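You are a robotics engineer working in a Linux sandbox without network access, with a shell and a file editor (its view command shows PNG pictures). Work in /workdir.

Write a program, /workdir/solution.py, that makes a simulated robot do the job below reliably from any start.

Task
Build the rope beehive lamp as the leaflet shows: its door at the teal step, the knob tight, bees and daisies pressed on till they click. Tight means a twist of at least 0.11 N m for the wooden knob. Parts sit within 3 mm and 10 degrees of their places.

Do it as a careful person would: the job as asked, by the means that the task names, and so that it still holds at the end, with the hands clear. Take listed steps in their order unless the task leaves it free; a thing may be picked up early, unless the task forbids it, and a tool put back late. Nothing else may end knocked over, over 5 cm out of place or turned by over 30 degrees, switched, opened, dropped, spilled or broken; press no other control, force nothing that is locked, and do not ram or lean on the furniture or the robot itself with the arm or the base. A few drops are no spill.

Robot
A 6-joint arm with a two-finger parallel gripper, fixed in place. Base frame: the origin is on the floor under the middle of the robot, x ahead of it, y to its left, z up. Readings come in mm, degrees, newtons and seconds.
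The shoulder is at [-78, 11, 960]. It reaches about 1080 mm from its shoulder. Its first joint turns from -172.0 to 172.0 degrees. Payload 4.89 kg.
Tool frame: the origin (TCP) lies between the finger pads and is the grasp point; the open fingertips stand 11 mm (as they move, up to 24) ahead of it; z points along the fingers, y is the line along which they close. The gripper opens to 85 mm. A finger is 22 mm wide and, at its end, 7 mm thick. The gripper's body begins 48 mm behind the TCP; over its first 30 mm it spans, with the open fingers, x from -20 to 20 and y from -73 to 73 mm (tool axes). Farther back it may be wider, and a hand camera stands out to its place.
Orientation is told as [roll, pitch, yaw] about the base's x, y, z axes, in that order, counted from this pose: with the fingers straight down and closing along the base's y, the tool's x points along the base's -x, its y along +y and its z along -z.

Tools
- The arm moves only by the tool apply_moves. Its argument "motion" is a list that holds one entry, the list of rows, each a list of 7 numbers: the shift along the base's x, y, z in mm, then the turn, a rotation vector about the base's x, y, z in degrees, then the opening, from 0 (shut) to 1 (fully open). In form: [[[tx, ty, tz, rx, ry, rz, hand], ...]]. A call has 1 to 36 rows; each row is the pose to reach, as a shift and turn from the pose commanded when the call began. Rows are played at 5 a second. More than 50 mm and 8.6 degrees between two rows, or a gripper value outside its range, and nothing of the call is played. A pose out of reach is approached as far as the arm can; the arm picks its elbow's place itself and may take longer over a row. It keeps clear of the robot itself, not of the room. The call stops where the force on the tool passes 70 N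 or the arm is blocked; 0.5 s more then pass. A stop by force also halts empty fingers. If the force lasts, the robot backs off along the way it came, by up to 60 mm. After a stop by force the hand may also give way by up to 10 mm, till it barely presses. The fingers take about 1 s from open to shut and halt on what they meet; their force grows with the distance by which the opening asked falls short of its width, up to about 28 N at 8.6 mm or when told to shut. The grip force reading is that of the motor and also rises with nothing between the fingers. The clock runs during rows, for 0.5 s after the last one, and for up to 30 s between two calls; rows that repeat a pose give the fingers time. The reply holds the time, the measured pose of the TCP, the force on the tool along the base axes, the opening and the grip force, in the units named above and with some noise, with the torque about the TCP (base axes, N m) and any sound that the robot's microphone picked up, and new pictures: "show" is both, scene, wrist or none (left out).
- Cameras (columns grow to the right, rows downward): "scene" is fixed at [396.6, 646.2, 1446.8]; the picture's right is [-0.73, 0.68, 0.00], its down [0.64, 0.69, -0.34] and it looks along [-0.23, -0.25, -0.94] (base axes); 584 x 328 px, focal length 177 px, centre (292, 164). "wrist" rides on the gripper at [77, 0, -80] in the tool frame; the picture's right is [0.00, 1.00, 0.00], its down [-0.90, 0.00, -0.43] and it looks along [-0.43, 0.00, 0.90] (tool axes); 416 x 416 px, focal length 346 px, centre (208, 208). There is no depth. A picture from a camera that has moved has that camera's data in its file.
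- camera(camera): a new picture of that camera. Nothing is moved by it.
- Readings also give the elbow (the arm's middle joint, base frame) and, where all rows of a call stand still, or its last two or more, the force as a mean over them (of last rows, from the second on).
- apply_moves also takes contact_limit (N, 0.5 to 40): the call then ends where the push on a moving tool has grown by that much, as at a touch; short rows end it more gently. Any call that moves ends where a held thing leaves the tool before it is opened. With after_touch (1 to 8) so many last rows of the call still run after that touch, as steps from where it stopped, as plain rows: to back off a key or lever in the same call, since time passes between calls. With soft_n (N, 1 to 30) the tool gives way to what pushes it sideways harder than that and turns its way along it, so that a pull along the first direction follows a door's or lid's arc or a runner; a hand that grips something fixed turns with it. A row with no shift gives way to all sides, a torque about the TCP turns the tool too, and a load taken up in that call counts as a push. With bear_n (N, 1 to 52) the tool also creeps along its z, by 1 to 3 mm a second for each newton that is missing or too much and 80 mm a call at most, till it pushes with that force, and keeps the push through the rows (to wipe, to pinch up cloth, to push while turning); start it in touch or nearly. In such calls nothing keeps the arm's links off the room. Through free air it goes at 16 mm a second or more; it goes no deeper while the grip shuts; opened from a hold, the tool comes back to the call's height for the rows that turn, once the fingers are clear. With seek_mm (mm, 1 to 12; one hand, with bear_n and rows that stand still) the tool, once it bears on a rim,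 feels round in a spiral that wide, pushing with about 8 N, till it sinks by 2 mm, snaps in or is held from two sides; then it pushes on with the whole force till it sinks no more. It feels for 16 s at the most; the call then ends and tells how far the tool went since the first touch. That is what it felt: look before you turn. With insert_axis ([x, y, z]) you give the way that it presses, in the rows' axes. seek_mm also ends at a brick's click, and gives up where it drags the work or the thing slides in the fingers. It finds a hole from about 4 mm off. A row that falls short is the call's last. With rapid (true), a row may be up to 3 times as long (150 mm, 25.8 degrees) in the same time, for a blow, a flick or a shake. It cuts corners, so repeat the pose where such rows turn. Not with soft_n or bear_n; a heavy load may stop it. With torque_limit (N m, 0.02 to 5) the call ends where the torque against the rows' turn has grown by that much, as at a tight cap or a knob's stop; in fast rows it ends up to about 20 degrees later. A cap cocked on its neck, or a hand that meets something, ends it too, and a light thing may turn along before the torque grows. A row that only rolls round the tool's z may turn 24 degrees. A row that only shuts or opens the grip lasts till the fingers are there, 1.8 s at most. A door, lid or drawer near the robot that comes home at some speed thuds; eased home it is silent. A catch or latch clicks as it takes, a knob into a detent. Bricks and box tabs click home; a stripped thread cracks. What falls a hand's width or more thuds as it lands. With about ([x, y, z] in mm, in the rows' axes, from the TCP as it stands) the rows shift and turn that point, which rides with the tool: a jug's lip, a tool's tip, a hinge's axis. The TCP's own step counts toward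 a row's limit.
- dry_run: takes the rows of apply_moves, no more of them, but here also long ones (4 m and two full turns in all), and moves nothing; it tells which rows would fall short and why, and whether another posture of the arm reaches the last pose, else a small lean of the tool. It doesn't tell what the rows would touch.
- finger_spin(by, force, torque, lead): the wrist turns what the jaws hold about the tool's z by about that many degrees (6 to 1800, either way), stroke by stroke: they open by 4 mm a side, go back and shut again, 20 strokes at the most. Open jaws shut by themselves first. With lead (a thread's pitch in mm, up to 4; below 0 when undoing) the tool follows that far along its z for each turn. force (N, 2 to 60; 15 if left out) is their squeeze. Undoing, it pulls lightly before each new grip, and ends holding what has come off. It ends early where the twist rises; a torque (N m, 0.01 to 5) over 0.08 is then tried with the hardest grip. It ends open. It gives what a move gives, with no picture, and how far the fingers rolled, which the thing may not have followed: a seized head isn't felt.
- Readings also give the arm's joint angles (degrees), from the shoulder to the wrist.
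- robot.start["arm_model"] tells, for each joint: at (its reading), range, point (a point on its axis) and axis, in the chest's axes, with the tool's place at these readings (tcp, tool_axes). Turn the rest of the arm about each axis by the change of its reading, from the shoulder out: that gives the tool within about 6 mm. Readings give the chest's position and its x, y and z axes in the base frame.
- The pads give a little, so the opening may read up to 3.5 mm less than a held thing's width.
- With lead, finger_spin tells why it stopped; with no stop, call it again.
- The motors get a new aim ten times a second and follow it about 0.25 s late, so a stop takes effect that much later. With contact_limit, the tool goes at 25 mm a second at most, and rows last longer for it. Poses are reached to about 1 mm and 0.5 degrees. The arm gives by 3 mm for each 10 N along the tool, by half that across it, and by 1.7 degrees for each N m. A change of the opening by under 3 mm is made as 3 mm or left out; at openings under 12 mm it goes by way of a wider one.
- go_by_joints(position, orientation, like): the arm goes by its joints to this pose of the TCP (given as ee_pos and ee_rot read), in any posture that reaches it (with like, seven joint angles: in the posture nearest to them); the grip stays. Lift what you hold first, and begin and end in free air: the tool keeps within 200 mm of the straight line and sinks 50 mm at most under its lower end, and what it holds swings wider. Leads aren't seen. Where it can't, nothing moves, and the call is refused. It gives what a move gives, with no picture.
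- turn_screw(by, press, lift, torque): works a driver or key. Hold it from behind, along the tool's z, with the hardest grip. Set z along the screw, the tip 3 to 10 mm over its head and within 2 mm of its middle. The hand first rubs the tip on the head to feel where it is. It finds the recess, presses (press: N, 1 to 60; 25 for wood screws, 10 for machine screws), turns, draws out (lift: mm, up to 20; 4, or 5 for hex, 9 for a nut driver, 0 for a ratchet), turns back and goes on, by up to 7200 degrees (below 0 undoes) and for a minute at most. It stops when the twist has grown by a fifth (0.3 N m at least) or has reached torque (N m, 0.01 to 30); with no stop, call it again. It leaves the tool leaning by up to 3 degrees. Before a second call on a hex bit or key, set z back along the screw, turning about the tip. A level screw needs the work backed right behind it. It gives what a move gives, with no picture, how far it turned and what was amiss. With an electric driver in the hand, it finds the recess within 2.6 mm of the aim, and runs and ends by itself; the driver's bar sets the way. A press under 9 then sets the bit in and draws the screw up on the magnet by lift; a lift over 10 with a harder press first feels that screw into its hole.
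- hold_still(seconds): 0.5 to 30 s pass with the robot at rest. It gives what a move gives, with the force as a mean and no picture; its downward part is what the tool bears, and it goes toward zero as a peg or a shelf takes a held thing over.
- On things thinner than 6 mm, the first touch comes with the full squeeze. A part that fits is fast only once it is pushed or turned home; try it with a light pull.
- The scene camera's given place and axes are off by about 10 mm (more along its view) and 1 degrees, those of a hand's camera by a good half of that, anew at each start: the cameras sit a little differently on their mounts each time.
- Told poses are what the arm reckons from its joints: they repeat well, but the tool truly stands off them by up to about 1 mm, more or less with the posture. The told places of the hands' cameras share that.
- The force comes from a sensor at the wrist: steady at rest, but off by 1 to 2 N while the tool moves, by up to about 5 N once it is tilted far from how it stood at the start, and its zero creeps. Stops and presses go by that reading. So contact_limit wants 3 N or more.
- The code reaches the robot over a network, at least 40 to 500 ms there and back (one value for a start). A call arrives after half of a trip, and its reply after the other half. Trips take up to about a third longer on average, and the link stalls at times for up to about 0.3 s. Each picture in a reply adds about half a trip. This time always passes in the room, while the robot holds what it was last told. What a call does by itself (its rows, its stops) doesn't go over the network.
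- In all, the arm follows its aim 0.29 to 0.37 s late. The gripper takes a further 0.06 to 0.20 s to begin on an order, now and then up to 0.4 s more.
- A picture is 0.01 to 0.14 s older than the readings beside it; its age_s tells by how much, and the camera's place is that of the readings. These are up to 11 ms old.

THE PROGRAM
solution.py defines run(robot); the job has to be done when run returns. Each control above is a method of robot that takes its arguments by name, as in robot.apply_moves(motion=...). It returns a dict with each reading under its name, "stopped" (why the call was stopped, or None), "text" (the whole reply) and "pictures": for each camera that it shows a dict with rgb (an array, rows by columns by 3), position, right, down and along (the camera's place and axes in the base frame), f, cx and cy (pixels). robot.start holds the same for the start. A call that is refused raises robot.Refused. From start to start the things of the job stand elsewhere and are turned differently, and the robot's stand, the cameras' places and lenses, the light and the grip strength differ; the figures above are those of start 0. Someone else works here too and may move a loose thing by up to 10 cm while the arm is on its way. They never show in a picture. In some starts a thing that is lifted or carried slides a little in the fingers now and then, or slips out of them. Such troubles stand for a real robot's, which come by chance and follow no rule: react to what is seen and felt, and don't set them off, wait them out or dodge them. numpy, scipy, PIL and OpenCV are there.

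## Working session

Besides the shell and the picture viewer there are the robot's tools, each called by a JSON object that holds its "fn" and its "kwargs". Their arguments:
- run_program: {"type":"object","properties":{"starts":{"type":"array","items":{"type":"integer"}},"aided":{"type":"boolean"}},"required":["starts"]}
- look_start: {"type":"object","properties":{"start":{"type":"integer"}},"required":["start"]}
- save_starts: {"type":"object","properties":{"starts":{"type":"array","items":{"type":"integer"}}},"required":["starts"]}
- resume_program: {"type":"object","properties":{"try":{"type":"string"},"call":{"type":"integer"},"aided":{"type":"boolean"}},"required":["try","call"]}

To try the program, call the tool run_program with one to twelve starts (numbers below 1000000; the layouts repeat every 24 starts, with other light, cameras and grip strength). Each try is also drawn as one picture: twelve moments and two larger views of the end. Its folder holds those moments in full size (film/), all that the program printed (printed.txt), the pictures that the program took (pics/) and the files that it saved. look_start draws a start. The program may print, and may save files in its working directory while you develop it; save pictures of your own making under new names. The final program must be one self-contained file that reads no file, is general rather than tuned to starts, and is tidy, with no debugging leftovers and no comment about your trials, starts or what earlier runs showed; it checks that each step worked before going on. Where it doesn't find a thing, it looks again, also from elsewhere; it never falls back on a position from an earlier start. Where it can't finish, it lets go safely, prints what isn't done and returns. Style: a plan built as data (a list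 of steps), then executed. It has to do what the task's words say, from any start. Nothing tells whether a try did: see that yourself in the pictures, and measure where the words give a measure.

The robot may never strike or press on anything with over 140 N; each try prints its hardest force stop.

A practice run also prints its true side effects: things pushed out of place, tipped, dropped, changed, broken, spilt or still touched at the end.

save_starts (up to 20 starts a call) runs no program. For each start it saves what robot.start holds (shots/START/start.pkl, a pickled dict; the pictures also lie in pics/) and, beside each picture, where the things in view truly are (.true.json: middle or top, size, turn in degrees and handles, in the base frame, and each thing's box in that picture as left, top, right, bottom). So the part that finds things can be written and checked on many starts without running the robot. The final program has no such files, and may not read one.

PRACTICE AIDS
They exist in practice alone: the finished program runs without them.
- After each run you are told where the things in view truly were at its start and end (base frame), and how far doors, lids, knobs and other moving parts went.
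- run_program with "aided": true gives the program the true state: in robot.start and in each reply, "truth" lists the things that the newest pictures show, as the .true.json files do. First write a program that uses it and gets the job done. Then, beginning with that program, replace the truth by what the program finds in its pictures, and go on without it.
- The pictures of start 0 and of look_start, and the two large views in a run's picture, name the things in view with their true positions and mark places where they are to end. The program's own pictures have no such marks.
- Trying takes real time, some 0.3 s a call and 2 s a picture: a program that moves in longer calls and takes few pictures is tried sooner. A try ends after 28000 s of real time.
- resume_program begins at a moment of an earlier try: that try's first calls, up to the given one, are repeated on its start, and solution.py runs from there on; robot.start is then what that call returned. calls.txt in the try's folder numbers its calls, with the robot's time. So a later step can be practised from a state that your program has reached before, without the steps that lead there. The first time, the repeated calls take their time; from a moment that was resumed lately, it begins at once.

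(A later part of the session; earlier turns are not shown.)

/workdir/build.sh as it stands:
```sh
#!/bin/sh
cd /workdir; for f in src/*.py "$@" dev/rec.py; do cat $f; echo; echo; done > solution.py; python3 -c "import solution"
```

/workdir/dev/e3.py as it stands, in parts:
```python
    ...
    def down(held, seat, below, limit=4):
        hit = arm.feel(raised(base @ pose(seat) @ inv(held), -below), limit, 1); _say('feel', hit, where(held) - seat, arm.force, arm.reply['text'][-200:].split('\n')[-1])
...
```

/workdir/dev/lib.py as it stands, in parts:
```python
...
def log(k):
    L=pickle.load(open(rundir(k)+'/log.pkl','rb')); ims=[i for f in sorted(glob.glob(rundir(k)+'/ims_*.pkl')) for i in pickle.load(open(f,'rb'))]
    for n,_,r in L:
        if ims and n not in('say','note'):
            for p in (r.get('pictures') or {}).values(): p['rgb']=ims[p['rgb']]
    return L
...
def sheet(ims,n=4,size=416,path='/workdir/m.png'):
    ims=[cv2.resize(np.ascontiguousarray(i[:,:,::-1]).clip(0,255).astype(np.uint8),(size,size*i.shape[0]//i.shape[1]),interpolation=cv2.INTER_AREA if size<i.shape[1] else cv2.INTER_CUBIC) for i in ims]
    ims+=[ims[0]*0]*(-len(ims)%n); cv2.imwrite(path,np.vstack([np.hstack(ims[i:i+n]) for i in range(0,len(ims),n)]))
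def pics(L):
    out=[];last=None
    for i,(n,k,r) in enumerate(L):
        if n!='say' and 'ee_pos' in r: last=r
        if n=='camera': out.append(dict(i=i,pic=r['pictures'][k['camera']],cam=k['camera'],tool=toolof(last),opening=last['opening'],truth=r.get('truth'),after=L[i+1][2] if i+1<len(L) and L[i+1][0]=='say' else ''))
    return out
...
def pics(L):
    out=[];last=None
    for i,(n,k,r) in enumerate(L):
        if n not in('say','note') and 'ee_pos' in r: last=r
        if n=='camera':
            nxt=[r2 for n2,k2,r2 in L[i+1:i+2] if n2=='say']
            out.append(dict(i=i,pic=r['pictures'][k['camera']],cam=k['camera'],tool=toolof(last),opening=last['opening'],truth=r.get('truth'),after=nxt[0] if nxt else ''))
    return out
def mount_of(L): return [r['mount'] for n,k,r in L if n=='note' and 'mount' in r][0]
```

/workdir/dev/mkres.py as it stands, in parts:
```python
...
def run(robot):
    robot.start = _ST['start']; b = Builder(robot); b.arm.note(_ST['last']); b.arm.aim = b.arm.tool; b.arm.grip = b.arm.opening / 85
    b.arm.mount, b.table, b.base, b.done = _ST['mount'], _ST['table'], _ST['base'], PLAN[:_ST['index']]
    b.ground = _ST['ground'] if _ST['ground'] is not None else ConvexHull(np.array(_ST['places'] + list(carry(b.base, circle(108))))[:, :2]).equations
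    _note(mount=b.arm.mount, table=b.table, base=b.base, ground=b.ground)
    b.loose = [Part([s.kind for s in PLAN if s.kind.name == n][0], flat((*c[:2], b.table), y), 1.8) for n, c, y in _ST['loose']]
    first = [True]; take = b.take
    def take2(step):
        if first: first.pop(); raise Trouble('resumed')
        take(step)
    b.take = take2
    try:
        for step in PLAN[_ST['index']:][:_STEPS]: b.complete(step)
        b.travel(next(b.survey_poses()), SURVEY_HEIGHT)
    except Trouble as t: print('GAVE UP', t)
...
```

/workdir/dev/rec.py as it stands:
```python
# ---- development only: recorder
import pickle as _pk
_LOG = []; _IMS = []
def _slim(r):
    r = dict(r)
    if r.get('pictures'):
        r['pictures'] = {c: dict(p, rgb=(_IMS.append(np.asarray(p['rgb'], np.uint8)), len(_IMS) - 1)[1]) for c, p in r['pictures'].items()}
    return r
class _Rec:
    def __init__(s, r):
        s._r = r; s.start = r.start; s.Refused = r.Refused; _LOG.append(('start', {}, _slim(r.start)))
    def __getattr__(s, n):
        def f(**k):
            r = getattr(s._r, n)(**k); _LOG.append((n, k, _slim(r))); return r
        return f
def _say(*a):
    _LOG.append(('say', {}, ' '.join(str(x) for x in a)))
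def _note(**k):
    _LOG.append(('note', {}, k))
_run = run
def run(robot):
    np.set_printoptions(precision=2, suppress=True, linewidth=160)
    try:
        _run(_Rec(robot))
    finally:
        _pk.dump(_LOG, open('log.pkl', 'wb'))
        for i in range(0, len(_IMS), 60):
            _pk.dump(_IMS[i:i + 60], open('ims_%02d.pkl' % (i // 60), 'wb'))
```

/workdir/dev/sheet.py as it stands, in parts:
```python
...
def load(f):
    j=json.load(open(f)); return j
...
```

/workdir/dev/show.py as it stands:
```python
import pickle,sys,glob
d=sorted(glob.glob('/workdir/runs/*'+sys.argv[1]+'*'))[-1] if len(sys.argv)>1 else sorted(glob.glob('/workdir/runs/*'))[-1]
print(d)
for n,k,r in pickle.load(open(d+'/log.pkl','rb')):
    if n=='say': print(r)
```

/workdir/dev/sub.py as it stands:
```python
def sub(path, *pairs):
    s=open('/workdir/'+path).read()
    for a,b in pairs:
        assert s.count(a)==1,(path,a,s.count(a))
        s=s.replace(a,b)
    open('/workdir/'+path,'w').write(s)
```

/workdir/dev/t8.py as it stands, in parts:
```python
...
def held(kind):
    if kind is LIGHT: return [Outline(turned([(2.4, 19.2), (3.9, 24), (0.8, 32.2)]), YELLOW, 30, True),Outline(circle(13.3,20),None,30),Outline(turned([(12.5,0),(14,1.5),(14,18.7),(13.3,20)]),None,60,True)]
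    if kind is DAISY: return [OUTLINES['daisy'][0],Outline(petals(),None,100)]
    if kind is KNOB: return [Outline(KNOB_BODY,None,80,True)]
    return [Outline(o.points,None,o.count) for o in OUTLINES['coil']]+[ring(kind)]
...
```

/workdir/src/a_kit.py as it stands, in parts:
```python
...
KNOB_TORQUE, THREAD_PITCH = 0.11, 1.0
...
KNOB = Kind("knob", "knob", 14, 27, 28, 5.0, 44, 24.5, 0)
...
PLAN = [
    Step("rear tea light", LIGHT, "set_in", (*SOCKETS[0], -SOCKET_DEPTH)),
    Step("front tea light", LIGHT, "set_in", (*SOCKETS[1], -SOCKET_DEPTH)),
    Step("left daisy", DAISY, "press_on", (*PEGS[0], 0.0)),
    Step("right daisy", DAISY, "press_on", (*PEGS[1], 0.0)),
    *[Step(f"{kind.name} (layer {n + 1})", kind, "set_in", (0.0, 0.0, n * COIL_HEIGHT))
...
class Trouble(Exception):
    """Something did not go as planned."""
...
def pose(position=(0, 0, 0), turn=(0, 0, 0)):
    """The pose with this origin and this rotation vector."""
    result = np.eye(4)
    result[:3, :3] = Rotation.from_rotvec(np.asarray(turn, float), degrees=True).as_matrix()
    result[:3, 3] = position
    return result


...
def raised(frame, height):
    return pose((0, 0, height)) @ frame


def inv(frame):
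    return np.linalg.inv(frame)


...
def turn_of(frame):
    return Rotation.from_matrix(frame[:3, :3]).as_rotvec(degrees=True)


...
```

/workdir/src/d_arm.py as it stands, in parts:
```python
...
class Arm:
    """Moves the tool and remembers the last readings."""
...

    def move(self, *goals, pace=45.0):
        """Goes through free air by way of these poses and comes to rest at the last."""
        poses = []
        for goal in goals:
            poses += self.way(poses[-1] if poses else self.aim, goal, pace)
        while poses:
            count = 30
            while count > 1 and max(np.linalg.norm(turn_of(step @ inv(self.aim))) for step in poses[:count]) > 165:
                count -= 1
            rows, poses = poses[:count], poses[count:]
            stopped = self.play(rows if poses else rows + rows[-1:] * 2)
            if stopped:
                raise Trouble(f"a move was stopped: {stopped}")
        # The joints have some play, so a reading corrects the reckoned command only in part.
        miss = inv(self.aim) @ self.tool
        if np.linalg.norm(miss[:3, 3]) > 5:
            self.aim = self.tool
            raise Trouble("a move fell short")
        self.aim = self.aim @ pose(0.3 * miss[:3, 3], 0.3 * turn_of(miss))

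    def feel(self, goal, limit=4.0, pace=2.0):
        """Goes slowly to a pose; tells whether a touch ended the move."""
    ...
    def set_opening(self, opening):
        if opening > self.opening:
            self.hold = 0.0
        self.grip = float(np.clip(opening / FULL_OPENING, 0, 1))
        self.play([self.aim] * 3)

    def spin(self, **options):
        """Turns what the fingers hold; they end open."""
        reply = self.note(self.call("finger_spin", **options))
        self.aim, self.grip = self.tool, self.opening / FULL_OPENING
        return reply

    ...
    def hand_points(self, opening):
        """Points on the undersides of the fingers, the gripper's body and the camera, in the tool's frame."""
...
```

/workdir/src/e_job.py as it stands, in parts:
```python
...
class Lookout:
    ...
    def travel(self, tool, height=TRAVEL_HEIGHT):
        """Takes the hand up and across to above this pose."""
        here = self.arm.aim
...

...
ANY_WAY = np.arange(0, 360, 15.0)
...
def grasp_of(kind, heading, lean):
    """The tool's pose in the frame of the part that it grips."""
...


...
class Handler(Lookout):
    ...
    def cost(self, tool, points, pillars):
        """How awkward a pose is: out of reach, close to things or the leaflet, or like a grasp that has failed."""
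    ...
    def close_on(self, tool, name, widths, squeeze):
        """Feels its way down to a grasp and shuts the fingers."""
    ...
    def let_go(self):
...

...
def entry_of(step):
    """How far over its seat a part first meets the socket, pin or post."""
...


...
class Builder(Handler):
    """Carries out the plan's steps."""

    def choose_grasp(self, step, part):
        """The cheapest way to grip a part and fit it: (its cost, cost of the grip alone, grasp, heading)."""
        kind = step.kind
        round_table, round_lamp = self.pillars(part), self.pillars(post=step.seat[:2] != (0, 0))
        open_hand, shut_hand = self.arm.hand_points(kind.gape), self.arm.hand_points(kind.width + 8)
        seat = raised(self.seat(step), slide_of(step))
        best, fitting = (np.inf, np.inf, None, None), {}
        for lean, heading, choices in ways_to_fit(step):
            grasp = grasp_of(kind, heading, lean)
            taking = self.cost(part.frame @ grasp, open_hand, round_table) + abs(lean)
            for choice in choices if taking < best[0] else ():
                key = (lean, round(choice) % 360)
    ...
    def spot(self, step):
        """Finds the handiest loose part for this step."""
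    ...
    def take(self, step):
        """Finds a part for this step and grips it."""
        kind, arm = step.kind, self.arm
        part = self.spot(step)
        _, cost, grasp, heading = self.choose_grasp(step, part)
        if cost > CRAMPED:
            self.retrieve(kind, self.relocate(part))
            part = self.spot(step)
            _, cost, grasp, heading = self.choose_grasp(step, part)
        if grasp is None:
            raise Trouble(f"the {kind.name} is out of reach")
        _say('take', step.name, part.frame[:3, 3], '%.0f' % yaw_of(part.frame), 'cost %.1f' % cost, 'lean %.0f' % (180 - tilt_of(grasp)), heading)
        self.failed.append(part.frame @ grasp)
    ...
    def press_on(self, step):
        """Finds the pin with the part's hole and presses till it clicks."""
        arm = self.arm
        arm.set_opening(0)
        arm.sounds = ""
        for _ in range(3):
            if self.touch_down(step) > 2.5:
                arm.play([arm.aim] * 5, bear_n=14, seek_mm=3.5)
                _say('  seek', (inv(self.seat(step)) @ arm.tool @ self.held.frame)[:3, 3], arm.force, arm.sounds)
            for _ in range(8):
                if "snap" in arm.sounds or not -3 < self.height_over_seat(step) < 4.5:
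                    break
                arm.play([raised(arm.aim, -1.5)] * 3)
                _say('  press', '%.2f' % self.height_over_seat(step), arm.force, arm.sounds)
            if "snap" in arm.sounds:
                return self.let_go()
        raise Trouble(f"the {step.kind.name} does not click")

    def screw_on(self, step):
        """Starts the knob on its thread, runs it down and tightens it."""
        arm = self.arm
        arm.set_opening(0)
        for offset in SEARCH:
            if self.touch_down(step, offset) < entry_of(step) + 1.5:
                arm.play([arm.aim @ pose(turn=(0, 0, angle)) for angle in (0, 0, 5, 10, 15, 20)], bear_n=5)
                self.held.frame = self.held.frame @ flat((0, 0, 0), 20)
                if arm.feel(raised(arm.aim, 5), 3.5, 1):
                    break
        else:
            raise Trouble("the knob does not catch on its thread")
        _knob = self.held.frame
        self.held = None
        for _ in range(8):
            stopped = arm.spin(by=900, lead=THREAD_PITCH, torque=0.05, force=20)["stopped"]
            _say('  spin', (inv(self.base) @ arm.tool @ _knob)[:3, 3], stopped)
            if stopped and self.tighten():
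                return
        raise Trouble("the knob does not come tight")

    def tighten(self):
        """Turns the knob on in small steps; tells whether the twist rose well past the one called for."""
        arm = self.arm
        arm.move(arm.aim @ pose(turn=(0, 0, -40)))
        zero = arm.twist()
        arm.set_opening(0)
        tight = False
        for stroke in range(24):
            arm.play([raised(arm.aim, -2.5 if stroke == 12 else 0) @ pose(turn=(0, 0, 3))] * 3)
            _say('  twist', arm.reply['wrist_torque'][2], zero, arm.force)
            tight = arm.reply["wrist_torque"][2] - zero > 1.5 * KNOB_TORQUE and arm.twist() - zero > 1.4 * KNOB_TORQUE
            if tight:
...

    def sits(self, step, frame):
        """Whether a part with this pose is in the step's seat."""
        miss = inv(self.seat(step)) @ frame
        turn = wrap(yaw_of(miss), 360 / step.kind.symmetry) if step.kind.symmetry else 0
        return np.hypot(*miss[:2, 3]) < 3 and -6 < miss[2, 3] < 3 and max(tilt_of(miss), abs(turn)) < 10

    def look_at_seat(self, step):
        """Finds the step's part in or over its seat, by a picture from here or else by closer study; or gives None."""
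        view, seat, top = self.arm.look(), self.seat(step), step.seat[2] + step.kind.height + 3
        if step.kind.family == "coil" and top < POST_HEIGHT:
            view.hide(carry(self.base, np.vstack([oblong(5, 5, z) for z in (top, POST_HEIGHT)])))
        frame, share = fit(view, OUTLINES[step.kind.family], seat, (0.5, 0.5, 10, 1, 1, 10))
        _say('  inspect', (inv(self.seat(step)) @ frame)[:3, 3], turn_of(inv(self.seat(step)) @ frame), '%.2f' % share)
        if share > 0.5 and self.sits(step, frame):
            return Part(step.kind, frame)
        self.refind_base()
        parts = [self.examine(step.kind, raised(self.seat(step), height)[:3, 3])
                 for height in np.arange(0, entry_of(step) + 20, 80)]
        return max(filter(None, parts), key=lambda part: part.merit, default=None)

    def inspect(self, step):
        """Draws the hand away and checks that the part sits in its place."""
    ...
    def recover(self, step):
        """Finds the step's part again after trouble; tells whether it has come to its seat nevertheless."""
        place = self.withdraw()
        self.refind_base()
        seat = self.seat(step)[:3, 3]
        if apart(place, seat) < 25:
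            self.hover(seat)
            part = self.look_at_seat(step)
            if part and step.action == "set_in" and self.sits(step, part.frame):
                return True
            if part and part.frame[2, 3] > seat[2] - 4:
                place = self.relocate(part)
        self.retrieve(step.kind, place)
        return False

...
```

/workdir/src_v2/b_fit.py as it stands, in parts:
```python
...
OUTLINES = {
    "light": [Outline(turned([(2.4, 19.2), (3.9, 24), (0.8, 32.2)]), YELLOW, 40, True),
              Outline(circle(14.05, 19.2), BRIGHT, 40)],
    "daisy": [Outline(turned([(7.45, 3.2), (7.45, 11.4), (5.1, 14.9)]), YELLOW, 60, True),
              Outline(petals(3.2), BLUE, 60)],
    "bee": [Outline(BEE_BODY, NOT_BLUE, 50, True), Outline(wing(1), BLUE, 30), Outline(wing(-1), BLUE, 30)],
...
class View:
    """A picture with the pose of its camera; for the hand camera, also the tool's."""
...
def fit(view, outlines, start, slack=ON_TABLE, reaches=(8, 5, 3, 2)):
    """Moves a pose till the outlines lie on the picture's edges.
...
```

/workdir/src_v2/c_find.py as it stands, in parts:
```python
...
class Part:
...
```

```bash
cd /workdir && python3 - <<'EOF'
import sys; sys.path.insert(0,'dev')
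from sub import sub
sub('src/d_arm.py',
('''        # The joints have some play, so a reading corrects the reckoned command only in part.
        miss = inv(self.aim) @ self.tool
        if np.linalg.norm(miss[:3, 3]) > 5:
            self.aim = self.tool
            raise Trouble("a move fell short")
        self.aim''','''        if self.off_aim():
            # After a push the commanded pose is known only roughly, so the rest of the way is gone by feel.
            goal, self.aim = self.aim, self.tool
            _say('  off aim', (self.tool - goal)[:3, 3])
            if self.feel(goal) or self.off_aim():
                self.aim = self.tool
                raise Trouble("a move fell short")
        # The joints have some play, so a reading corrects the reckoned command only in part.
        miss = inv(self.aim) @ self.tool
        self.aim'''),
('''    def move(self, *goals, pace=45.0):''','''    def off_aim(self):
        return np.linalg.norm((self.tool - self.aim)[:3, 3]) > 5

    def move(self, *goals, pace=45.0):'''))
sub('src/e_job.py',
('''    """Carries out the plan's steps."""
''','''    """Carries out the plan's steps."""

    def __init__(self, robot):
        super().__init__(robot)
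        self.stage = "loose"    # of the step's part: loose, threaded or fast
'''),
('''        kind, arm = step.kind, self.arm
        part = self.spot(step)
''','''        kind, arm, self.stage = step.kind, self.arm, "loose"
        part = self.spot(step)
'''),
('''            if "snap" in arm.sounds:
                return self.let_go()
''','''            if "snap" in arm.sounds:
                self.stage = "fast"
                return self.let_go()
'''),
('''        """Starts the knob on its thread, runs it down and tightens it."""''','''        """Starts the knob on its thread, which a light pull confirms, and runs it down."""'''),
('''                if arm.feel(raised(arm.aim, 5), 3.5, 1):
                    break
        else:
            raise Trouble("the knob does not catch on its thread")
        _knob = self.held.frame
        self.held = None
        for _ in range(8):
            stopped = arm.spin(by=900, lead=THREAD_PITCH, torque=0.05, force=20)["stopped"]
            _say('  spin', (inv(self.base) @ arm.tool @ _knob)[:3, 3], stopped)
            if stopped and self.tighten():
                return
        raise Trouble("the knob does not come tight")
''','''                if arm.feel(raised(arm.aim, 5), 3.5, 1):
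                    self.held, self.stage = None, "threaded"
                    return self.run_down()
        raise Trouble("the knob does not catch on its thread")

    def regrip_knob(self, part):
        """Takes hold again of the knob where it stands on its thread."""
        arm, pillars = self.arm, self.pillars(post=False)
        tools = [pose((*self.base[:2, 3], part.frame[2, 3] + 2)) @ grasp_of(KNOB, heading, 0) for heading in ANY_WAY]
        tool = min(tools, key=lambda tool: self.cost(tool, arm.hand_points(KNOB.gape), pillars))
        self.travel(tool)
        arm.set_opening(KNOB.gape)
        self.close_on(tool, KNOB.name, (KNOB.width,), KNOB.squeeze)

    def run_down(self):
        """Spins the knob till it bears on the hive, and tightens it."""
        for _ in range(8):
            stopped = self.arm.spin(by=900, lead=THREAD_PITCH, torque=0.05, force=20)["stopped"]
            _say('  spin', (inv(self.base) @ self.arm.tool)[:3, 3], stopped)
            if stopped and self.tighten():
                self.stage = "fast"
                return
        raise Trouble("the knob does not come tight")
'''),
('''            if part and step.action == "set_in" and self.sits(step, part.frame):
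                return True
''','''            if part and self.stage == "threaded":
                self.regrip_knob(part)
                self.run_down()
                self.inspect(step)
                return True
            if part and self.sits(step, part.frame) and (step.action == "set_in" or self.stage == "fast"):
                return True
'''))
EOF
cat dev/final.py; cat > dev/inject.py <<'EOF'
# ---- development only: raises made-up trouble at points of the program's own logic
_once = set()
def _first(key):
    if key in _once: return False
    _once.add(key); return True
_inspect, _spin, _tighten = Builder.inspect, Arm.spin, Builder.tighten
def _inspect2(self, step):
    if step.name in ("right daisy", "bee on the middle stem", "knob") and _first(step.name): raise Trouble("made-up trouble after fastening")
    _inspect(self, step)
def _spin2(self, **k):
    r = _spin(self, **k)
    if _first("spin"): raise Trouble("made-up trouble on the thread")
    return r
def _tighten2(self):
    if _first("tighten"): raise Trouble("made-up trouble before tightening")
    return _tighten(self)
Builder.inspect, Arm.spin, Builder.tighten = _inspect2, _spin2, _tighten2
EOF
./build.sh dev/inject.py && echo built
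```

```text
# writes the clean solution.py from src/, and lints it
import ast,glob,re,builtins
parts=[]
for f in sorted(glob.glob('/workdir/src/*.py')):
    parts.append('\n'.join(l.rstrip() for l in open(f).read().splitlines() if not re.match(r'\s*(_say\(|_note\(|_knob =|self\.force =)',l)).strip('\n'))
text='\n\n\n'.join(parts)+'\n'
text=re.sub(r'\n{4,}','\n\n\n',text)
assert not re.search(r'_say|_note|_knob|truth|open\(',text)
open('/workdir/solution.py','w').write(text)
tree=ast.parse(text)
for i,l in enumerate(text.splitlines(),1):
    if len(l)>120: print('long',i,len(l),l.strip()[:60])
loads={n.id for n in ast.walk(tree) if isinstance(n,ast.Name) and isinstance(n.ctx,ast.Load)}
attrs={n.attr for n in ast.walk(tree) if isinstance(n,ast.Attribute) and isinstance(n.ctx,ast.Load)}
for n in tree.body:
    names=[]
    if isinstance(n,ast.Assign): names=[m.id for t in n.targets for m in ast.walk(t) if isinstance(m,ast.Name)]
    if isinstance(n,(ast.FunctionDef,ast.ClassDef)): names=[n.name]
    if isinstance(n,(ast.Import,ast.ImportFrom)): names=[a.asname or a.name for a in n.names]
    for m in names:
        if m not in loads and m!='run': print('unused global',m)
    if isinstance(n,ast.ClassDef):
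        for m in n.body:
            if isinstance(m,ast.FunctionDef) and m.name not in attrs and not m.name.startswith('__') and '"%s"'%m.name not in text: print('unused method',m.name)
for n in ast.walk(tree):
    if isinstance(n,ast.Attribute) and isinstance(n.ctx,ast.Store) and n.attr not in attrs: print('unused attribute',n.attr)
    if isinstance(n,ast.FunctionDef):
        st={m.id for m in ast.walk(n) if isinstance(m,ast.Name) and isinstance(m.ctx,ast.Store)}|{a.arg for a in n.args.args}
        ld={m.id for m in ast.walk(n) if isinstance(m,ast.Name) and isinstance(m.ctx,ast.Load)}
        for m in st-ld-{'_','self'}: print('unused local',n.name,m)
print(len(text.splitlines()),'lines')
built
```

```bash
cd /workdir && sed -i 's/|_knob =//; s/|_knob|/|/' dev/final.py && grep -n "_knob" dev/final.py src/*.py
```

```text
src/e_job.py:769:    def regrip_knob(self, part):
src/e_job.py:856:                self.regrip_knob(part)
```

{"fn": "run_program", "kwargs": {"starts": [2016,2008,2013], "aided": true}}

```text
start 2016: the program ran to its end; ended at 5224 s after 2087 calls; force stops 0; side effects: none; picture: runs/049_start2016/film.png
truly, at the start (base frame, mm): wood slice base middle [433.0, 716.0, 815.0], turned -45.0 degrees; battery tea light middle [557.0, 525.0, 756.0], turned 34.0 degrees; battery tea light middle [54.0, 735.0, 756.0], turned 13.0 degrees; door rope coil middle [128.0, 819.0, 748.0], turned -36.0 degrees; door rope coil middle [626.0, 339.0, 748.0], turned -67.0 degrees; wide rope coil middle [218.0, 960.0, 748.0], turned -25.0 degrees; broad rope coil middle [797.0, 633.0, 748.0], turned 10.0 degrees; middle rope coil middle [305.0, 839.0, 748.0], turned -41.0 degrees; narrow rope coil middle [610.0, 624.0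, 748.0], turned -35.0 degrees; top rope coil middle [220.0, 672.0, 748.0], turned 16.0 degrees; wooden knob middle [507.0, 590.0, 753.0], turned -125.0 degrees; resin bee middle [445.0, 531.0, 747.0], turned -146.0 degrees; resin bee middle [371.0, 558.0, 747.0], turned -173.0 degrees; resin bee middle [522.0, 443.0, 747.0], turned -111.0 degrees; wooden daisy middle [283.0, 590.0, 747.0], turned 12.0 degrees; wooden daisy middle [462.0, 470.0, 747.0], turned -179.0 degrees
truly, at the end (base frame, mm): wood slice base middle [433.0, 717.0, 815.0], turned -45.0 degrees; door rope coil middle [434.0, 717.0, 780.0], turned -46.0 degrees; door rope coil middle [435.0, 718.0, 795.0], turned -45.0 degrees; wide rope coil middle [433.0, 717.0, 811.0], turned 134.0 degrees; broad rope coil middle [433.0, 717.0, 826.0], turned 135.0 degrees; middle rope coil middle [433.0, 717.0, 842.0], turned 135.0 degrees; narrow rope coil middle [433.0, 717.0, 857.0], turned -45.0 degrees; top rope coil middle [433.0, 717.0, 873.0], turned -45.0 degrees; wooden knob middle [433.0, 717.0, 898.0], turned 50.0 degrees; resin bee middle [445.0, 531.0, 747.0], turned -146.0 degrees; resin bee middle [371.0, 558.0, 747.0], turned -173.0 degrees; resin bee middle [522.0, 443.0, 747.0], turned -111.0 degrees; wooden daisy middle [347.0, 706.0, 780.0], turned -10.0 degrees; wooden daisy middle [423.0, 630.0, 780.0], turned -153.0 degrees; leaflet middle [592.0, 874.0, 873.0], turned -45.0 degrees
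right daisy: made-up trouble after fastening
knob: made-up trouble on the thread
knob: no knob is to be seen
knob: no knob is to be seen
knob: no knob is to be seen
knob: no knob is to be seen
knob: no knob is to be seen
knob: no knob is to be seen
knob: no knob is to be seen
Stopped: the knob could not be fitted. Not done: knob, bee on the short stem, bee on the middle stem, bee on the tall stem

start 2008: the program ran to its end; ended at 3413 s after 1428 calls; force stops 0; side effects: none; picture: runs/049_start2008/film.png
truly, at the start (base frame, mm): wood slice base middle [631.0, 231.0, 815.0], turned 86.0 degrees; battery tea light middle [484.0, 451.0, 756.0], turned -162.0 degrees; battery tea light middle [497.0, 45.0, 756.0], turned 84.0 degrees; door rope coil middle [478.0, 585.0, 748.0], turned 71.0 degrees; door rope coil middle [496.0, -85.0, 748.0], turned -7.0 degrees; wide rope coil middle [665.0, 605.0, 748.0], turned -58.0 degrees; broad rope coil middle [759.0, -161.0, 748.0], turned 3.0 degrees; middle rope coil middle [706.0, 426.0, 748.0], turned -71.0 degrees; narrow rope coil middle [737.0, -33.0, 748.0], turned -180.0 degrees; top rope coil middle [588.0, 419.0, 748.0], turned -41.0 degrees; wooden knob middle [550.0, 52.0, 753.0], turned -10.0 degrees; resin bee middle [446.0, 273.0, 747.0], turned -129.0 degrees; resin bee middle [462.0, 208.0, 747.0], turned 124.0 degrees; resin bee middle [450.0, 115.0, 747.0], turned 94.0 degrees; wooden daisy middle [508.0, 394.0, 747.0], turned 85.0 degrees; wooden daisy middle [638.0, -71.0, 747.0], turned 109.0 degrees
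truly, at the end (base frame, mm): wood slice base middle [630.0, 231.0, 815.0], turned 85.0 degrees; door rope coil middle [629.0, 231.0, 795.0], turned 85.0 degrees; door rope coil middle [629.0, 232.0, 780.0], turned 86.0 degrees; wide rope coil middle [630.0, 231.0, 811.0], turned 87.0 degrees; broad rope coil middle [630.0, 232.0, 826.0], turned 86.0 degrees; middle rope coil middle [631.0, 232.0, 842.0], turned 85.0 degrees; narrow rope coil middle [631.0, 232.0, 857.0], turned -95.0 degrees; top rope coil middle [630.0, 232.0, 873.0], turned -95.0 degrees; wooden knob middle [630.0, 231.0, 898.0], turned -161.0 degrees; resin bee middle [446.0, 273.0, 747.0], turned -129.0 degrees; resin bee middle [462.0, 208.0, 747.0], turned 124.0 degrees; resin bee middle [450.0, 115.0, 747.0], turned 94.0 degrees; wooden daisy middle [703.0, 279.0, 780.0], turned -58.0 degrees; leaflet middle [887.0, 250.0, 873.0], turned -90.0 degrees
right daisy: made-up trouble after fastening
knob: made-up trouble on the thread
knob: no knob is to be seen
knob: no knob is to be seen
knob: no knob is to be seen
knob: no knob is to be seen
knob: no knob is to be seen
knob: no knob is to be seen
knob: no knob is to be seen
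Stopped: the knob could not be fitted. Not done: knob, bee on the short stem, bee on the middle stem, bee on the tall stem

start 2013: the program ran to its end; ended at 3747 s after 1803 calls; force stops 0; side effects: none; picture: runs/049_start2013/film.png
truly, at the start (base frame, mm): wood slice base middle [663.0, 250.0, 815.0], turned -90.0 degrees; battery tea light middle [432.0, 380.0, 756.0], turned -164.0 degrees; battery tea light middle [515.0, 473.0, 756.0], turned -26.0 degrees; door rope coil middle [497.0, 593.0, 748.0], turned 111.0 degrees; door rope coil middle [523.0, -51.0, 748.0], turned -111.0 degrees; wide rope coil middle [664.0, 584.0, 748.0], turned -92.0 degrees; broad rope coil middle [744.0, -77.0, 748.0], turned 34.0 degrees; middle rope coil middle [713.0, 435.0, 748.0], turned -60.0 degrees; narrow rope coil middle [695.0, 78.0, 748.0], turned -99.0 degrees; top rope coil middle [588.0, 454.0, 748.0], turned -118.0 degrees; wooden knob middle [576.0, 80.0, 753.0], turned 4.0 degrees; resin bee middle [505.0, 253.0, 747.0], turned -174.0 degrees; resin bee middle [458.0, 179.0, 747.0], turned -48.0 degrees; resin bee middle [515.0, 147.0, 747.0], turned 148.0 degrees; wooden daisy middle [493.0, 410.0, 747.0], turned 102.0 degrees; wooden daisy middle [503.0, 332.0, 747.0], turned -27.0 degrees
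truly, at the end (base frame, mm): wood slice base middle [663.0, 250.0, 815.0], turned -90.0 degrees; door rope coil middle [665.0, 250.0, 795.0], turned -90.0 degrees; door rope coil middle [664.0, 250.0, 780.0], turned -92.0 degrees; wide rope coil middle [663.0, 250.0, 811.0], turned 90.0 degrees; broad rope coil middle [663.0, 250.0, 826.0], turned 90.0 degrees; middle rope coil middle [662.0, 250.0, 842.0], turned 90.0 degrees; narrow rope coil middle [663.0, 250.0, 857.0], turned -90.0 degrees; top rope coil middle [663.0, 250.0, 873.0], turned -90.0 degrees; wooden knob middle [663.0, 250.0, 898.0], turned 160.0 degrees; resin bee middle [505.0, 253.0, 747.0], turned -174.0 degrees; resin bee middle [458.0, 179.0, 747.0], turned -48.0 degrees; resin bee middle [515.0, 147.0, 747.0], turned 148.0 degrees; wooden daisy middle [594.0, 197.0, 780.0], turned 126.0 degrees; wooden daisy middle [594.0, 304.0, 780.0], turned -91.0 degrees; leaflet middle [890.0, 266.0, 873.0], turned -91.0 degrees
rear tea light: the part slipped out of the fingers
rear tea light: the fingers met something beside the tea light
right daisy: made-up trouble after fastening
door coil (layer 1): the part slipped out of the fingers
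broad coil (layer 4): the broad coil is not where it was
knob: made-up trouble on the thread
knob: no knob is to be seen
knob: no knob is to be seen
knob: no knob is to be seen
knob: no knob is to be seen
knob: no knob is to be seen
knob: no knob is to be seen
knob: no knob is to be seen
Stopped: the knob could not be fitted. Not done: knob, bee on the short stem, bee on the middle stem, bee on the tall stem
```

```bash
cd /workdir && for k in 049_start2016 049_start2008 049_start2013; do python3 dev/show.py $k | grep -n -A14 "made-up trouble on the thread" | cut -c1-170; python3 dev/show.py $k | grep -n "off aim"; done; grep -n "def examine" -A 26 src/e_job.py
```

```text
203:TROUBLE knob made-up trouble on the thread
204-  refind
205-  base [-0.4  -0.43 -0.  ] 0.12 0.95
206-  inspect [ 0.11 -0.02  5.08] [-0.07 -0.12  3.77] 0.69
207-  refind
208-  base [ 0.24  0.39 -0.  ] -0.05 0.95
209-examine knob [433.08 716.55 879.82] -> [435.79 718.97 895.29] tilt 114 yaw -40 sunk -109.9 merit 0.47
210-  hunt [([602.0, 747.0, 739.0], 0.54), ([632.0, 744.0, 739.0], 0.45), ([530.0, 726.0, 739.0], 0.41), ([365.0, 786.0, 739.0], 0.41)]
211-  hunt [([605.0, 746.0, 739.0], 0.61), ([392.0, 359.0, 739.0], 0.53), ([635.0, 749.0, 739.0], 0.5), ([428.0, 521.0, 739.0], 0.49)]
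212-examine knob [605.37 746.36 739.32] -> [621.93 735.45 780.18] tilt 160 yaw -5 sunk -14.5 merit 0.48
213-  hunt [([349.0, 553.0, 739.0], 0.51), ([316.0, 433.0, 739.0], 0.5), ([-29.0, 832.0, 739.0], 0.48), ([370.0, 781.0, 739.0], 0.42)]
214-  hunt [([12.0, 883.0, 739.0], 0.49), ([36.0, 907.0, 739.0], 0.44), ([381.0, 772.0, 739.0], 0.42), ([123.0, 643.0, 739.0], 0.41)]
215-  hunt [([624.0, 741.0, 739.0], 0.52), ([480.0, 651.0, 739.0], 0.5), ([597.0, 765.0, 739.0], 0.44), ([516.0, 726.0, 739.0], 0.4)]
216-  hunt [([620.0, 739.0, 739.0], 0.55), ([602.0, 763.0, 739.0], 0.49), ([524.0, 232.0, 739.0], 0.49), ([455.0, 301.0, 739.0], 0.46)]
217-  hunt [([687.0, 650.0, 739.0], 0.35), ([807.0, 473.0, 739.0], 0.34), ([771.0, 437.0, 739.0], 0.32), ([645.0, 311.0, 739.0], 0.31)]
184:TROUBLE knob made-up trouble on the thread
185-  refind
186-  base [1.2  0.47 0.  ] -0.09 0.94
187-  inspect [-1.11 -0.12  4.62] [ 0.21 -0.39  1.87] 0.82
188-  refind
189-  base [-0.42 -0.14  0.  ] 0.08 0.93
190-examine knob [630.95 232.23 880.26] -> [633.66 232.07 894.83] tilt 116 yaw -88 sunk -108.6 merit 0.49
191-  hunt [([393.0, 269.0, 740.0], 0.47), ([648.0, 149.0, 740.0], 0.43), ([585.0, 311.0, 740.0], 0.38), ([519.0, 239.0, 740.0], 0.38)]
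192-  hunt [([387.0, 110.0, 740.0], 0.5), ([435.0, 257.0, 740.0], 0.42), ([651.0, 152.0, 740.0], 0.42), ([387.0, 266.0, 740.0], 0.38)]
193-  hunt [([599.0, 299.0, 740.0], 0.47), ([434.0, 128.0, 740.0], 0.45), ([380.0, 167.0, 740.0], 0.45), ([383.0, 407.0, 740.0], 0.42)]
194-  hunt [([389.0, 327.0, 740.0], 0.55), ([593.0, 300.0, 740.0], 0.47), ([389.0, 369.0, 740.0], 0.4), ([659.0, 315.0, 740.0], 0.39)]
195-  hunt [([635.0, 154.0, 740.0], 0.5), ([770.0, 82.0, 740.0], 0.37), ([770.0, 154.0, 740.0], 0.36), ([755.0, -170.0, 740.0], 0.36)]
196-  hunt [([650.0, 158.0, 740.0], 0.49), ([458.0, 191.0, 740.0], 0.45), ([752.0, -175.0, 740.0], 0.41), ([452.0, 95.0, 740.0], 0.39)]
197-  hunt [([755.0, -181.0, 740.0], 0.36), ([707.0, -181.0, 740.0], 0.32), ([521.0, -181.0, 740.0], 0.31)]
198-  hunt [([390.0, -101.0, 740.0], 0.54), ([387.0, -137.0, 740.0], 0.48), ([750.0, -182.0, 740.0], 0.38), ([696.0, -182.0, 740.0], 0.33)]
231:TROUBLE knob made-up trouble on the thread
232-  refind
233-  base [-0.14 -0.35  0.  ] -0.00 0.90
234-  inspect [0.11 0.29 4.41] [ 0.01 -0.04  1.29] 0.70
235-  refind
236-  base [ 0.29 -0.39 -0.  ] -0.13 0.94
237-examine knob [662.43 249.93 880.73] -> [648.98 257.02 890.31] tilt 108 yaw 45 sunk -105.1 merit 0.44
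238-  hunt [([657.0, 349.0, 740.0], 0.4), ([735.0, 184.0, 740.0], 0.4), ([669.0, 166.0, 740.0], 0.39), ([774.0, 187.0, 740.0], 0.38)]
239-  hunt [([387.0, 81.0, 740.0], 0.53), ([489.0, 237.0, 740.0], 0.41), ([666.0, 171.0, 740.0], 0.41), ([387.0, 117.0, 740.0], 0.4)]
240-  hunt [([381.0, 144.0, 740.0], 0.51), ([486.0, 252.0, 740.0], 0.49), ([498.0, 156.0, 740.0], 0.48), ([444.0, 195.0, 740.0], 0.41)]
241-  hunt [([390.0, 369.0, 740.0], 0.47), ([666.0, 336.0, 740.0], 0.42), ([486.0, 255.0, 740.0], 0.34), ([390.0, 405.0, 740.0], 0.33)]
242-  hunt [([650.0, 170.0, 740.0], 0.45), ([725.0, 200.0, 740.0], 0.39), ([761.0, -175.0, 740.0], 0.37), ([662.0, -157.0, 740.0], 0.36)]
243-  hunt [([391.0, 114.0, 740.0], 0.48), ([394.0, -48.0, 740.0], 0.42), ([454.0, 156.0, 740.0], 0.42), ([391.0, 159.0, 740.0], 0.4)]
244-  hunt [([758.0, -181.0, 740.0], 0.33), ([794.0, 41.0, 740.0], 0.32), ([524.0, -184.0, 740.0], 0.31)]
245-  hunt [([389.0, -76.0, 740.0], 0.49), ([389.0, -127.0, 740.0], 0.48), ([749.0, -181.0, 740.0], 0.37), ([698.0, -181.0, 740.0], 0.34)]
229:    def examine(self, kind, place):
230-        """Looks from three sides for a part that lies anyhow near a place. Gives it, or None."""
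231-        past_lamp = 0.9 * (apart(place, self.base[:3, 3]) < 200) * towards(bearing(self.base[:3, 3] - place))
232-        heading = bearing(towards(self.outward(place)) + past_lamp)
233-        views = []
234-        for turn in (0, 50, -50):
235-            tool = self.viewpoint(place, heading + turn, 330 if self.past_base(place) < 70 else 420)
236-            self.travel(tool, tool[2, 3] - self.table)
237-            views.append(bleach_base(self.arm.look(), self.base))
238-        part = FIGURES[kind].locate(views, self.unlisted(grid(place, 42, 3)))
239-        points = carry(part.frame, FIGURES[kind].points)
240-        on_base = apart(points, self.base[:3, 3]) < BASE_RADIUS - 12
241-        sunk = (np.where(on_base, self.base[2, 3] - SOCKET_DEPTH, self.table) - points[:, 2]).max()
242-        part.frame = raised(part.frame, max(sunk + 0.5, 0))
243-        _say('examine', kind.name, place, '->', part.frame[:3, 3], 'tilt %.0f yaw %.0f sunk %.1f merit %.2f' % (tilt_of(part.frame), yaw_of(part.frame), sunk, part.merit))
244-        _note(part=(kind.name, part.frame))
245-        others = self.loose + [Part(step.kind, self.seat(step)) for step in self.done]
246-        known = any(np.linalg.norm(middle_of(other) - middle_of(part)) < 11 for other in others)
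247-        borne = sunk < 6 and (sunk > -22 or gap(part.frame, self.base) < BASE_RADIUS)
248-        return part if part.merit > (0.45 if kind.family == "coil" else 0.62) and borne and not known else None
249-
250-    def hunt(self, kind, near):
251-        """Looks for a part that is not on the list, first round a place and then all over the table."""
252-        coil, tried = kind.family == "coil", []
253-        self.open_up()
254-        tools = [self.viewpoint(near, self.outward(near), 420), *self.survey_poses()]
255-        for least, tool in product((0.48, 0.38) if coil else (0.58, 0.45), tools):
```

```bash
cd /workdir && python3 - <<'EOF'
import sys; sys.path.insert(0,'dev')
from lib import *
ims=[]
for k in ('049_start2016','049_start2008','049_start2013'):
    L=log(k); at=[i for i,(n,_,r) in enumerate(L) if n=='say' and 'on the thread' in r][0]
    P=[p for p in pics(L) if p['i']>at][:6]
    ims+=[P[j]['pic']['rgb'] for j in (1,3,4,5)]
sheet(ims,4,320)
EOF
```

```text
(no output)
```

View /workdir/m.png

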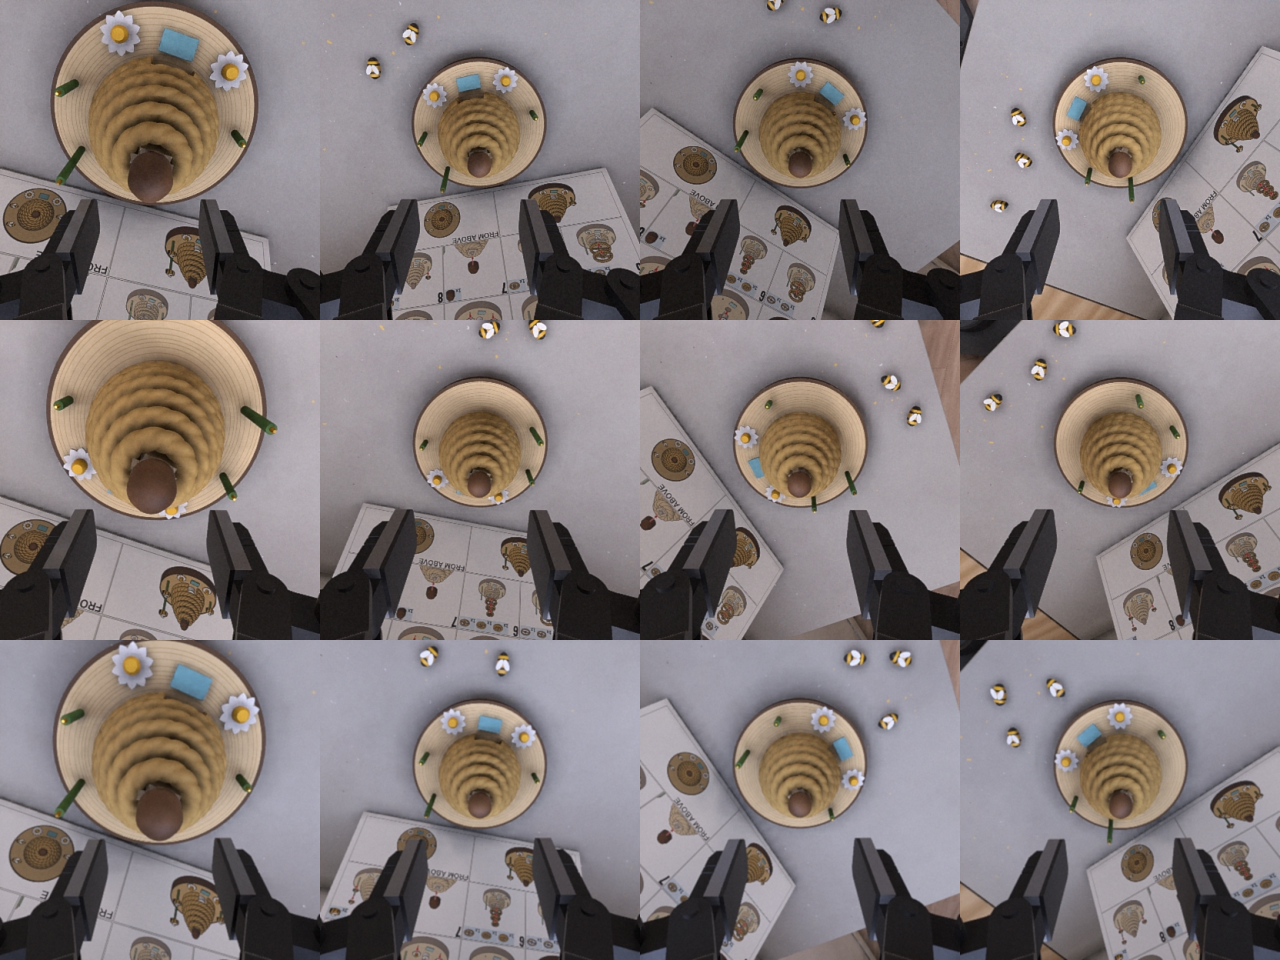

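```bash
cd /workdir && python3 - <<'EOF'
import pickle,glob,re,collections,numpy as np
st=collections.defaultdict(list)
for f in sorted(glob.glob('runs/0[3-4]*/log.pkl')):
    if int(f[5:8])<34: continue
    L=[r for n,k,r in pickle.load(open(f,'rb')) if n=='say']; kind=None
    for i,r in enumerate(L):
        if r.startswith('take'): kind=r.split('[')[0][5:].strip()
        if r.startswith('  inspect') and (i+1==len(L) or not L[i+1].startswith(('  refind','TROUBLE'))):
            v=[float(x) for x in re.findall(r'-?\d+\.?\d*',r)]; st[re.sub(r'\(.*|rear |front |left |right | on the.*','',kind or '')].append((np.hypot(*v[:2]),v[2],v[-1]))
for k,v in st.items():
    v=np.array(v); print('%-14s n=%d xy max %.1f  z %.1f..%.1f mean %.1f  share min %.2f'%(k,len(v),v[:,0].max(),v[:,1].min(),v[:,1].max(),v[:,1].mean(),v[:,2].min()))
EOF
```

```text
tea light      n=33 xy max 0.5  z -0.7..0.8 mean 0.1  share min 0.81
daisy          n=32 xy max 1.8  z -0.9..1.1 mean 0.5  share min 0.82
door coil      n=32 xy max 0.8  z -1.2..1.1 mean 0.1  share min 0.74
wide coil      n=15 xy max 0.5  z -0.7..1.2 mean 0.4  share min 0.77
broad coil     n=16 xy max 0.6  z 0.1..2.0 mean 0.7  share min 0.79
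middle coil    n=15 xy max 0.6  z 0.1..2.4 mean 1.1  share min 0.77
narrow coil    n=14 xy max 0.7  z -0.1..2.0 mean 1.0  share min 0.75
top coil       n=14 xy max 0.7  z -0.2..0.7 mean 0.1  share min 0.91
knob           n=11 xy max 0.8  z 0.5..1.8 mean 1.1  share min 0.70
bee            n=33 xy max 0.6  z -0.9..0.3 mean -0.3  share min 0.61
               n=1 xy max 0.2  z 0.3..0.3 mean 0.3  share min 0.79
```

```bash
cd /workdir && python3 - <<'EOF'
import sys; sys.path.insert(0,'dev')
from sub import sub
sub('src/e_job.py',
('''    def sits(self, step, frame):
        """Whether a part with this pose is in the step's seat."""''','''    def sits(self, step, frame, over=0.0):
        """Whether a part with this pose is in the step's seat, or at most this far over it."""'''),
('-6 < miss[2, 3] < 3 and max','-6 < miss[2, 3] < over + 3 and max'),
('''        frame, share = fit(view, OUTLINES[step.kind.family], seat, (0.5, 0.5, 10, 1, 1, 10))
        _say('  inspect', (inv(self.seat(step)) @ frame)[:3, 3], turn_of(inv(self.seat(step)) @ frame), '%.2f' % share)
        if share > 0.5 and self.sits(step, frame):
            return Part(step.kind, frame)
''','''        for height in (0,) if step.kind.family == "coil" else (0, entry_of(step)):
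            frame, share = fit(view, OUTLINES[step.kind.family], raised(seat, height), (0.5, 0.5, 10, 1, 1, 10))
            _say('  inspect', (inv(self.seat(step)) @ frame)[:3, 3], turn_of(inv(self.seat(step)) @ frame), '%.2f' % share)
            if share > 0.5 and self.sits(step, frame, height):
                return Part(step.kind, frame)
'''),
('''            if part and self.sits(step, part.frame) and (step.action == "set_in" or self.stage == "fast"):
                return True
''','''            if part and self.stage == "fast" and self.sits(step, part.frame, 2):
                return True
            if part and step.action == "set_in" and self.sits(step, part.frame):
                return True
'''))
EOF
python3 - <<'EOF'
import sys; sys.path.insert(0,'/workdir/dev')
from lib import *
# offline: the knob over its seat in the recorded pictures, and false finds at empty seats
for k in ('049_start2016','049_start2008','049_start2013'):
    L=log(k); at=[i for i,(n,_,r) in enumerate(L) if n=='say' and 'on the thread' in r][0]
    p=[p for p in pics(L) if p['i']>at][1]; base=[r['base'] for n,_,r in L[:p['i']] if n=='note' and 'base' in r][-1]
    v=View(p['pic'],p['tool'],mount_of(L),p['opening'])
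    for step in PLAN[11:]:
        seat=base@pose(step.seat); out=[]
        for h in (0,8.5 if step.kind is KNOB else 6.5):
            fr,sh=fit(v,OUTLINES[step.kind.family],raised(seat,h),(0.5,0.5,10,1,1,10)); out.append('%s %.2f'%((inv(seat)@fr)[:3,3],sh))
        print(k,step.name,out)
    # the picture after the top coil: the stud is bare
    i=[i for i,(n,_,r) in enumerate(L) if n=='say' and r.startswith('take knob')][0]
    p=[p for p in pics(L) if p['i']<i and 'inspect' in p['after']][-1]; v=View(p['pic'],p['tool'],mount_of(L),p['opening']); seat=base@pose(PLAN[11].seat)
    print('  bare stud',[round(fit(v,OUTLINES['knob'],raised(seat,h),(0.5,0.5,10,1,1,10))[1],2) for h in (0,8.5)])
EOF
grep -n "_note(" src/*.py; grep -n "finger_spin" runs/049_start2016/calls.txt runs/049_start2008/calls.txt runs/049_start2013/calls.txt
```

```text
049_start2016 knob ['[ 0.11 -0.02  5.08] 0.69', '[ 0.11 -0.03  5.09] 0.69']
049_start2016 bee on the short stem ['[-0.03 -0.08 -0.98] 0.25', '[-0.13 -0.34  9.69] 0.17']
049_start2016 bee on the middle stem ['[ 0.24 -0.13 -3.24] 0.26', '[-0.05  0.13  8.24] 0.16']
049_start2016 bee on the tall stem ['[0.5  0.03 0.21] 0.28', '[ 0.03 -0.02  3.56] 0.35']
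  bare stud [np.float64(0.28), np.float64(0.28)]
049_start2008 knob ['[-1.11 -0.12  4.62] 0.82', '[-1.11 -0.1   4.65] 0.82']
049_start2008 bee on the short stem ['[ 0.07 -0.12 -5.08] 0.24', '[-0.26  0.27  7.07] 0.15']
049_start2008 bee on the middle stem ['[-0.07 -0.1   8.01] 0.08', '[-0.16 -0.18 10.09] 0.10']
049_start2008 bee on the tall stem ['[ 0.01  0.35 -3.75] 0.14', '[ 0.03  0.01 -3.03] 0.12']
  bare stud [np.float64(0.34), np.float64(0.15)]
049_start2013 knob ['[0.11 0.29 4.41] 0.70', '[0.11 0.27 4.43] 0.70']
049_start2013 bee on the short stem ['[-0.06 -0.33  0.81] 0.06', '[-0.03 -0.11  6.79] 0.12']
049_start2013 bee on the middle stem ['[-0.43  0.45 -7.1 ] 0.15', '[ 0.26 -0.16  7.07] 0.13']
049_start2013 bee on the tall stem ['[ 0.07 -0.11 -4.41] 0.22', '[ 0.38 -0.04  8.22] 0.30']
  bare stud [np.float64(0.24), np.float64(0.15)]
src/e_job.py:144:                _note(mount=mount, table=self.table)
src/e_job.py:162:            _note(base=self.base)
src/e_job.py:221:        _note(ground=self.ground)
src/e_job.py:244:        _note(part=(kind.name, part.frame))
src/e_job.py:686:        _note(held=held.frame, seen=held.seen, kind=kind.name)
runs/049_start2016/calls.txt:317:317 779.1 s finger_spin
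runs/049_start2008/calls.txt:270:270 639.9 s finger_spin
runs/049_start2013/calls.txt:363:363 763.9 s finger_spin
```

```bash
cd /workdir && python3 dev/mkres.py 049_start2016 'on the thread' 0 4 11 && sed -i 's/    first = \[True\]; take = b.take/    b.stage = "threaded"; _once.add("spin"); first = [True]; take = b.take/' dev/res.py && ./build.sh dev/inject.py dev/res.py && echo built
```

```text
['bee', 'bee', 'bee']
call 317 t 779.1 TROUBLE knob made-up trouble on the thread
built
```

{"fn": "resume_program", "kwargs": {"try": "049_start2016", "call": 317, "aided": true}}

```text
start 2016: the program ran to its end; ended at 1117 s after 114 calls; force stops 0; side effects: none; picture: runs/050_start2016/film.png
truly, at the start (base frame, mm): wood slice base middle [433.0, 716.0, 815.0], turned -45.0 degrees; battery tea light middle [557.0, 525.0, 756.0], turned 34.0 degrees; battery tea light middle [54.0, 735.0, 756.0], turned 13.0 degrees; door rope coil middle [128.0, 819.0, 748.0], turned -36.0 degrees; door rope coil middle [626.0, 339.0, 748.0], turned -67.0 degrees; wide rope coil middle [218.0, 960.0, 748.0], turned -25.0 degrees; broad rope coil middle [797.0, 633.0, 748.0], turned 10.0 degrees; middle rope coil middle [305.0, 839.0, 748.0], turned -41.0 degrees; narrow rope coil middle [610.0, 624.0, 748.0], turned -35.0 degrees; top rope coil middle [220.0, 672.0, 748.0], turned 16.0 degrees; wooden knob middle [507.0, 590.0, 753.0], turned -125.0 degrees; resin bee middle [445.0, 531.0, 747.0], turned -146.0 degrees; resin bee middle [371.0, 558.0, 747.0], turned -173.0 degrees; resin bee middle [522.0, 443.0, 747.0], turned -111.0 degrees; wooden daisy middle [283.0, 590.0, 747.0], turned 12.0 degrees; wooden daisy middle [462.0, 470.0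, 747.0], turned -179.0 degrees
truly, at the end (base frame, mm): wood slice base middle [433.0, 717.0, 815.0], turned -45.0 degrees; battery tea light middle [412.0, 695.0, 783.0], turned -18.0 degrees; door rope coil middle [434.0, 718.0, 780.0], turned -46.0 degrees; door rope coil middle [435.0, 718.0, 795.0], turned -45.0 degrees; wide rope coil middle [433.0, 717.0, 811.0], turned 134.0 degrees; broad rope coil middle [434.0, 717.0, 826.0], turned 135.0 degrees; middle rope coil middle [433.0, 717.0, 842.0], turned 135.0 degrees; narrow rope coil middle [433.0, 717.0, 857.0], turned -45.0 degrees; top rope coil middle [433.0, 717.0, 873.0], turned -45.0 degrees; wooden knob middle [433.0, 717.0, 895.0], turned -147.0 degrees; resin bee middle [486.0, 647.0, 824.0], turned -45.0 degrees; resin bee middle [364.0, 769.0, 809.0], turned -45.0 degrees; resin bee middle [520.0, 709.0, 849.0], turned -45.0 degrees; wooden daisy middle [347.0, 706.0, 780.0], turned -10.0 degrees; wooden daisy middle [423.0, 630.0, 780.0], turned -153.0 degrees
knob: resumed
knob: made-up trouble before tightening
knob: made-up trouble after fastening
bee on the middle stem: made-up trouble after fastening
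```

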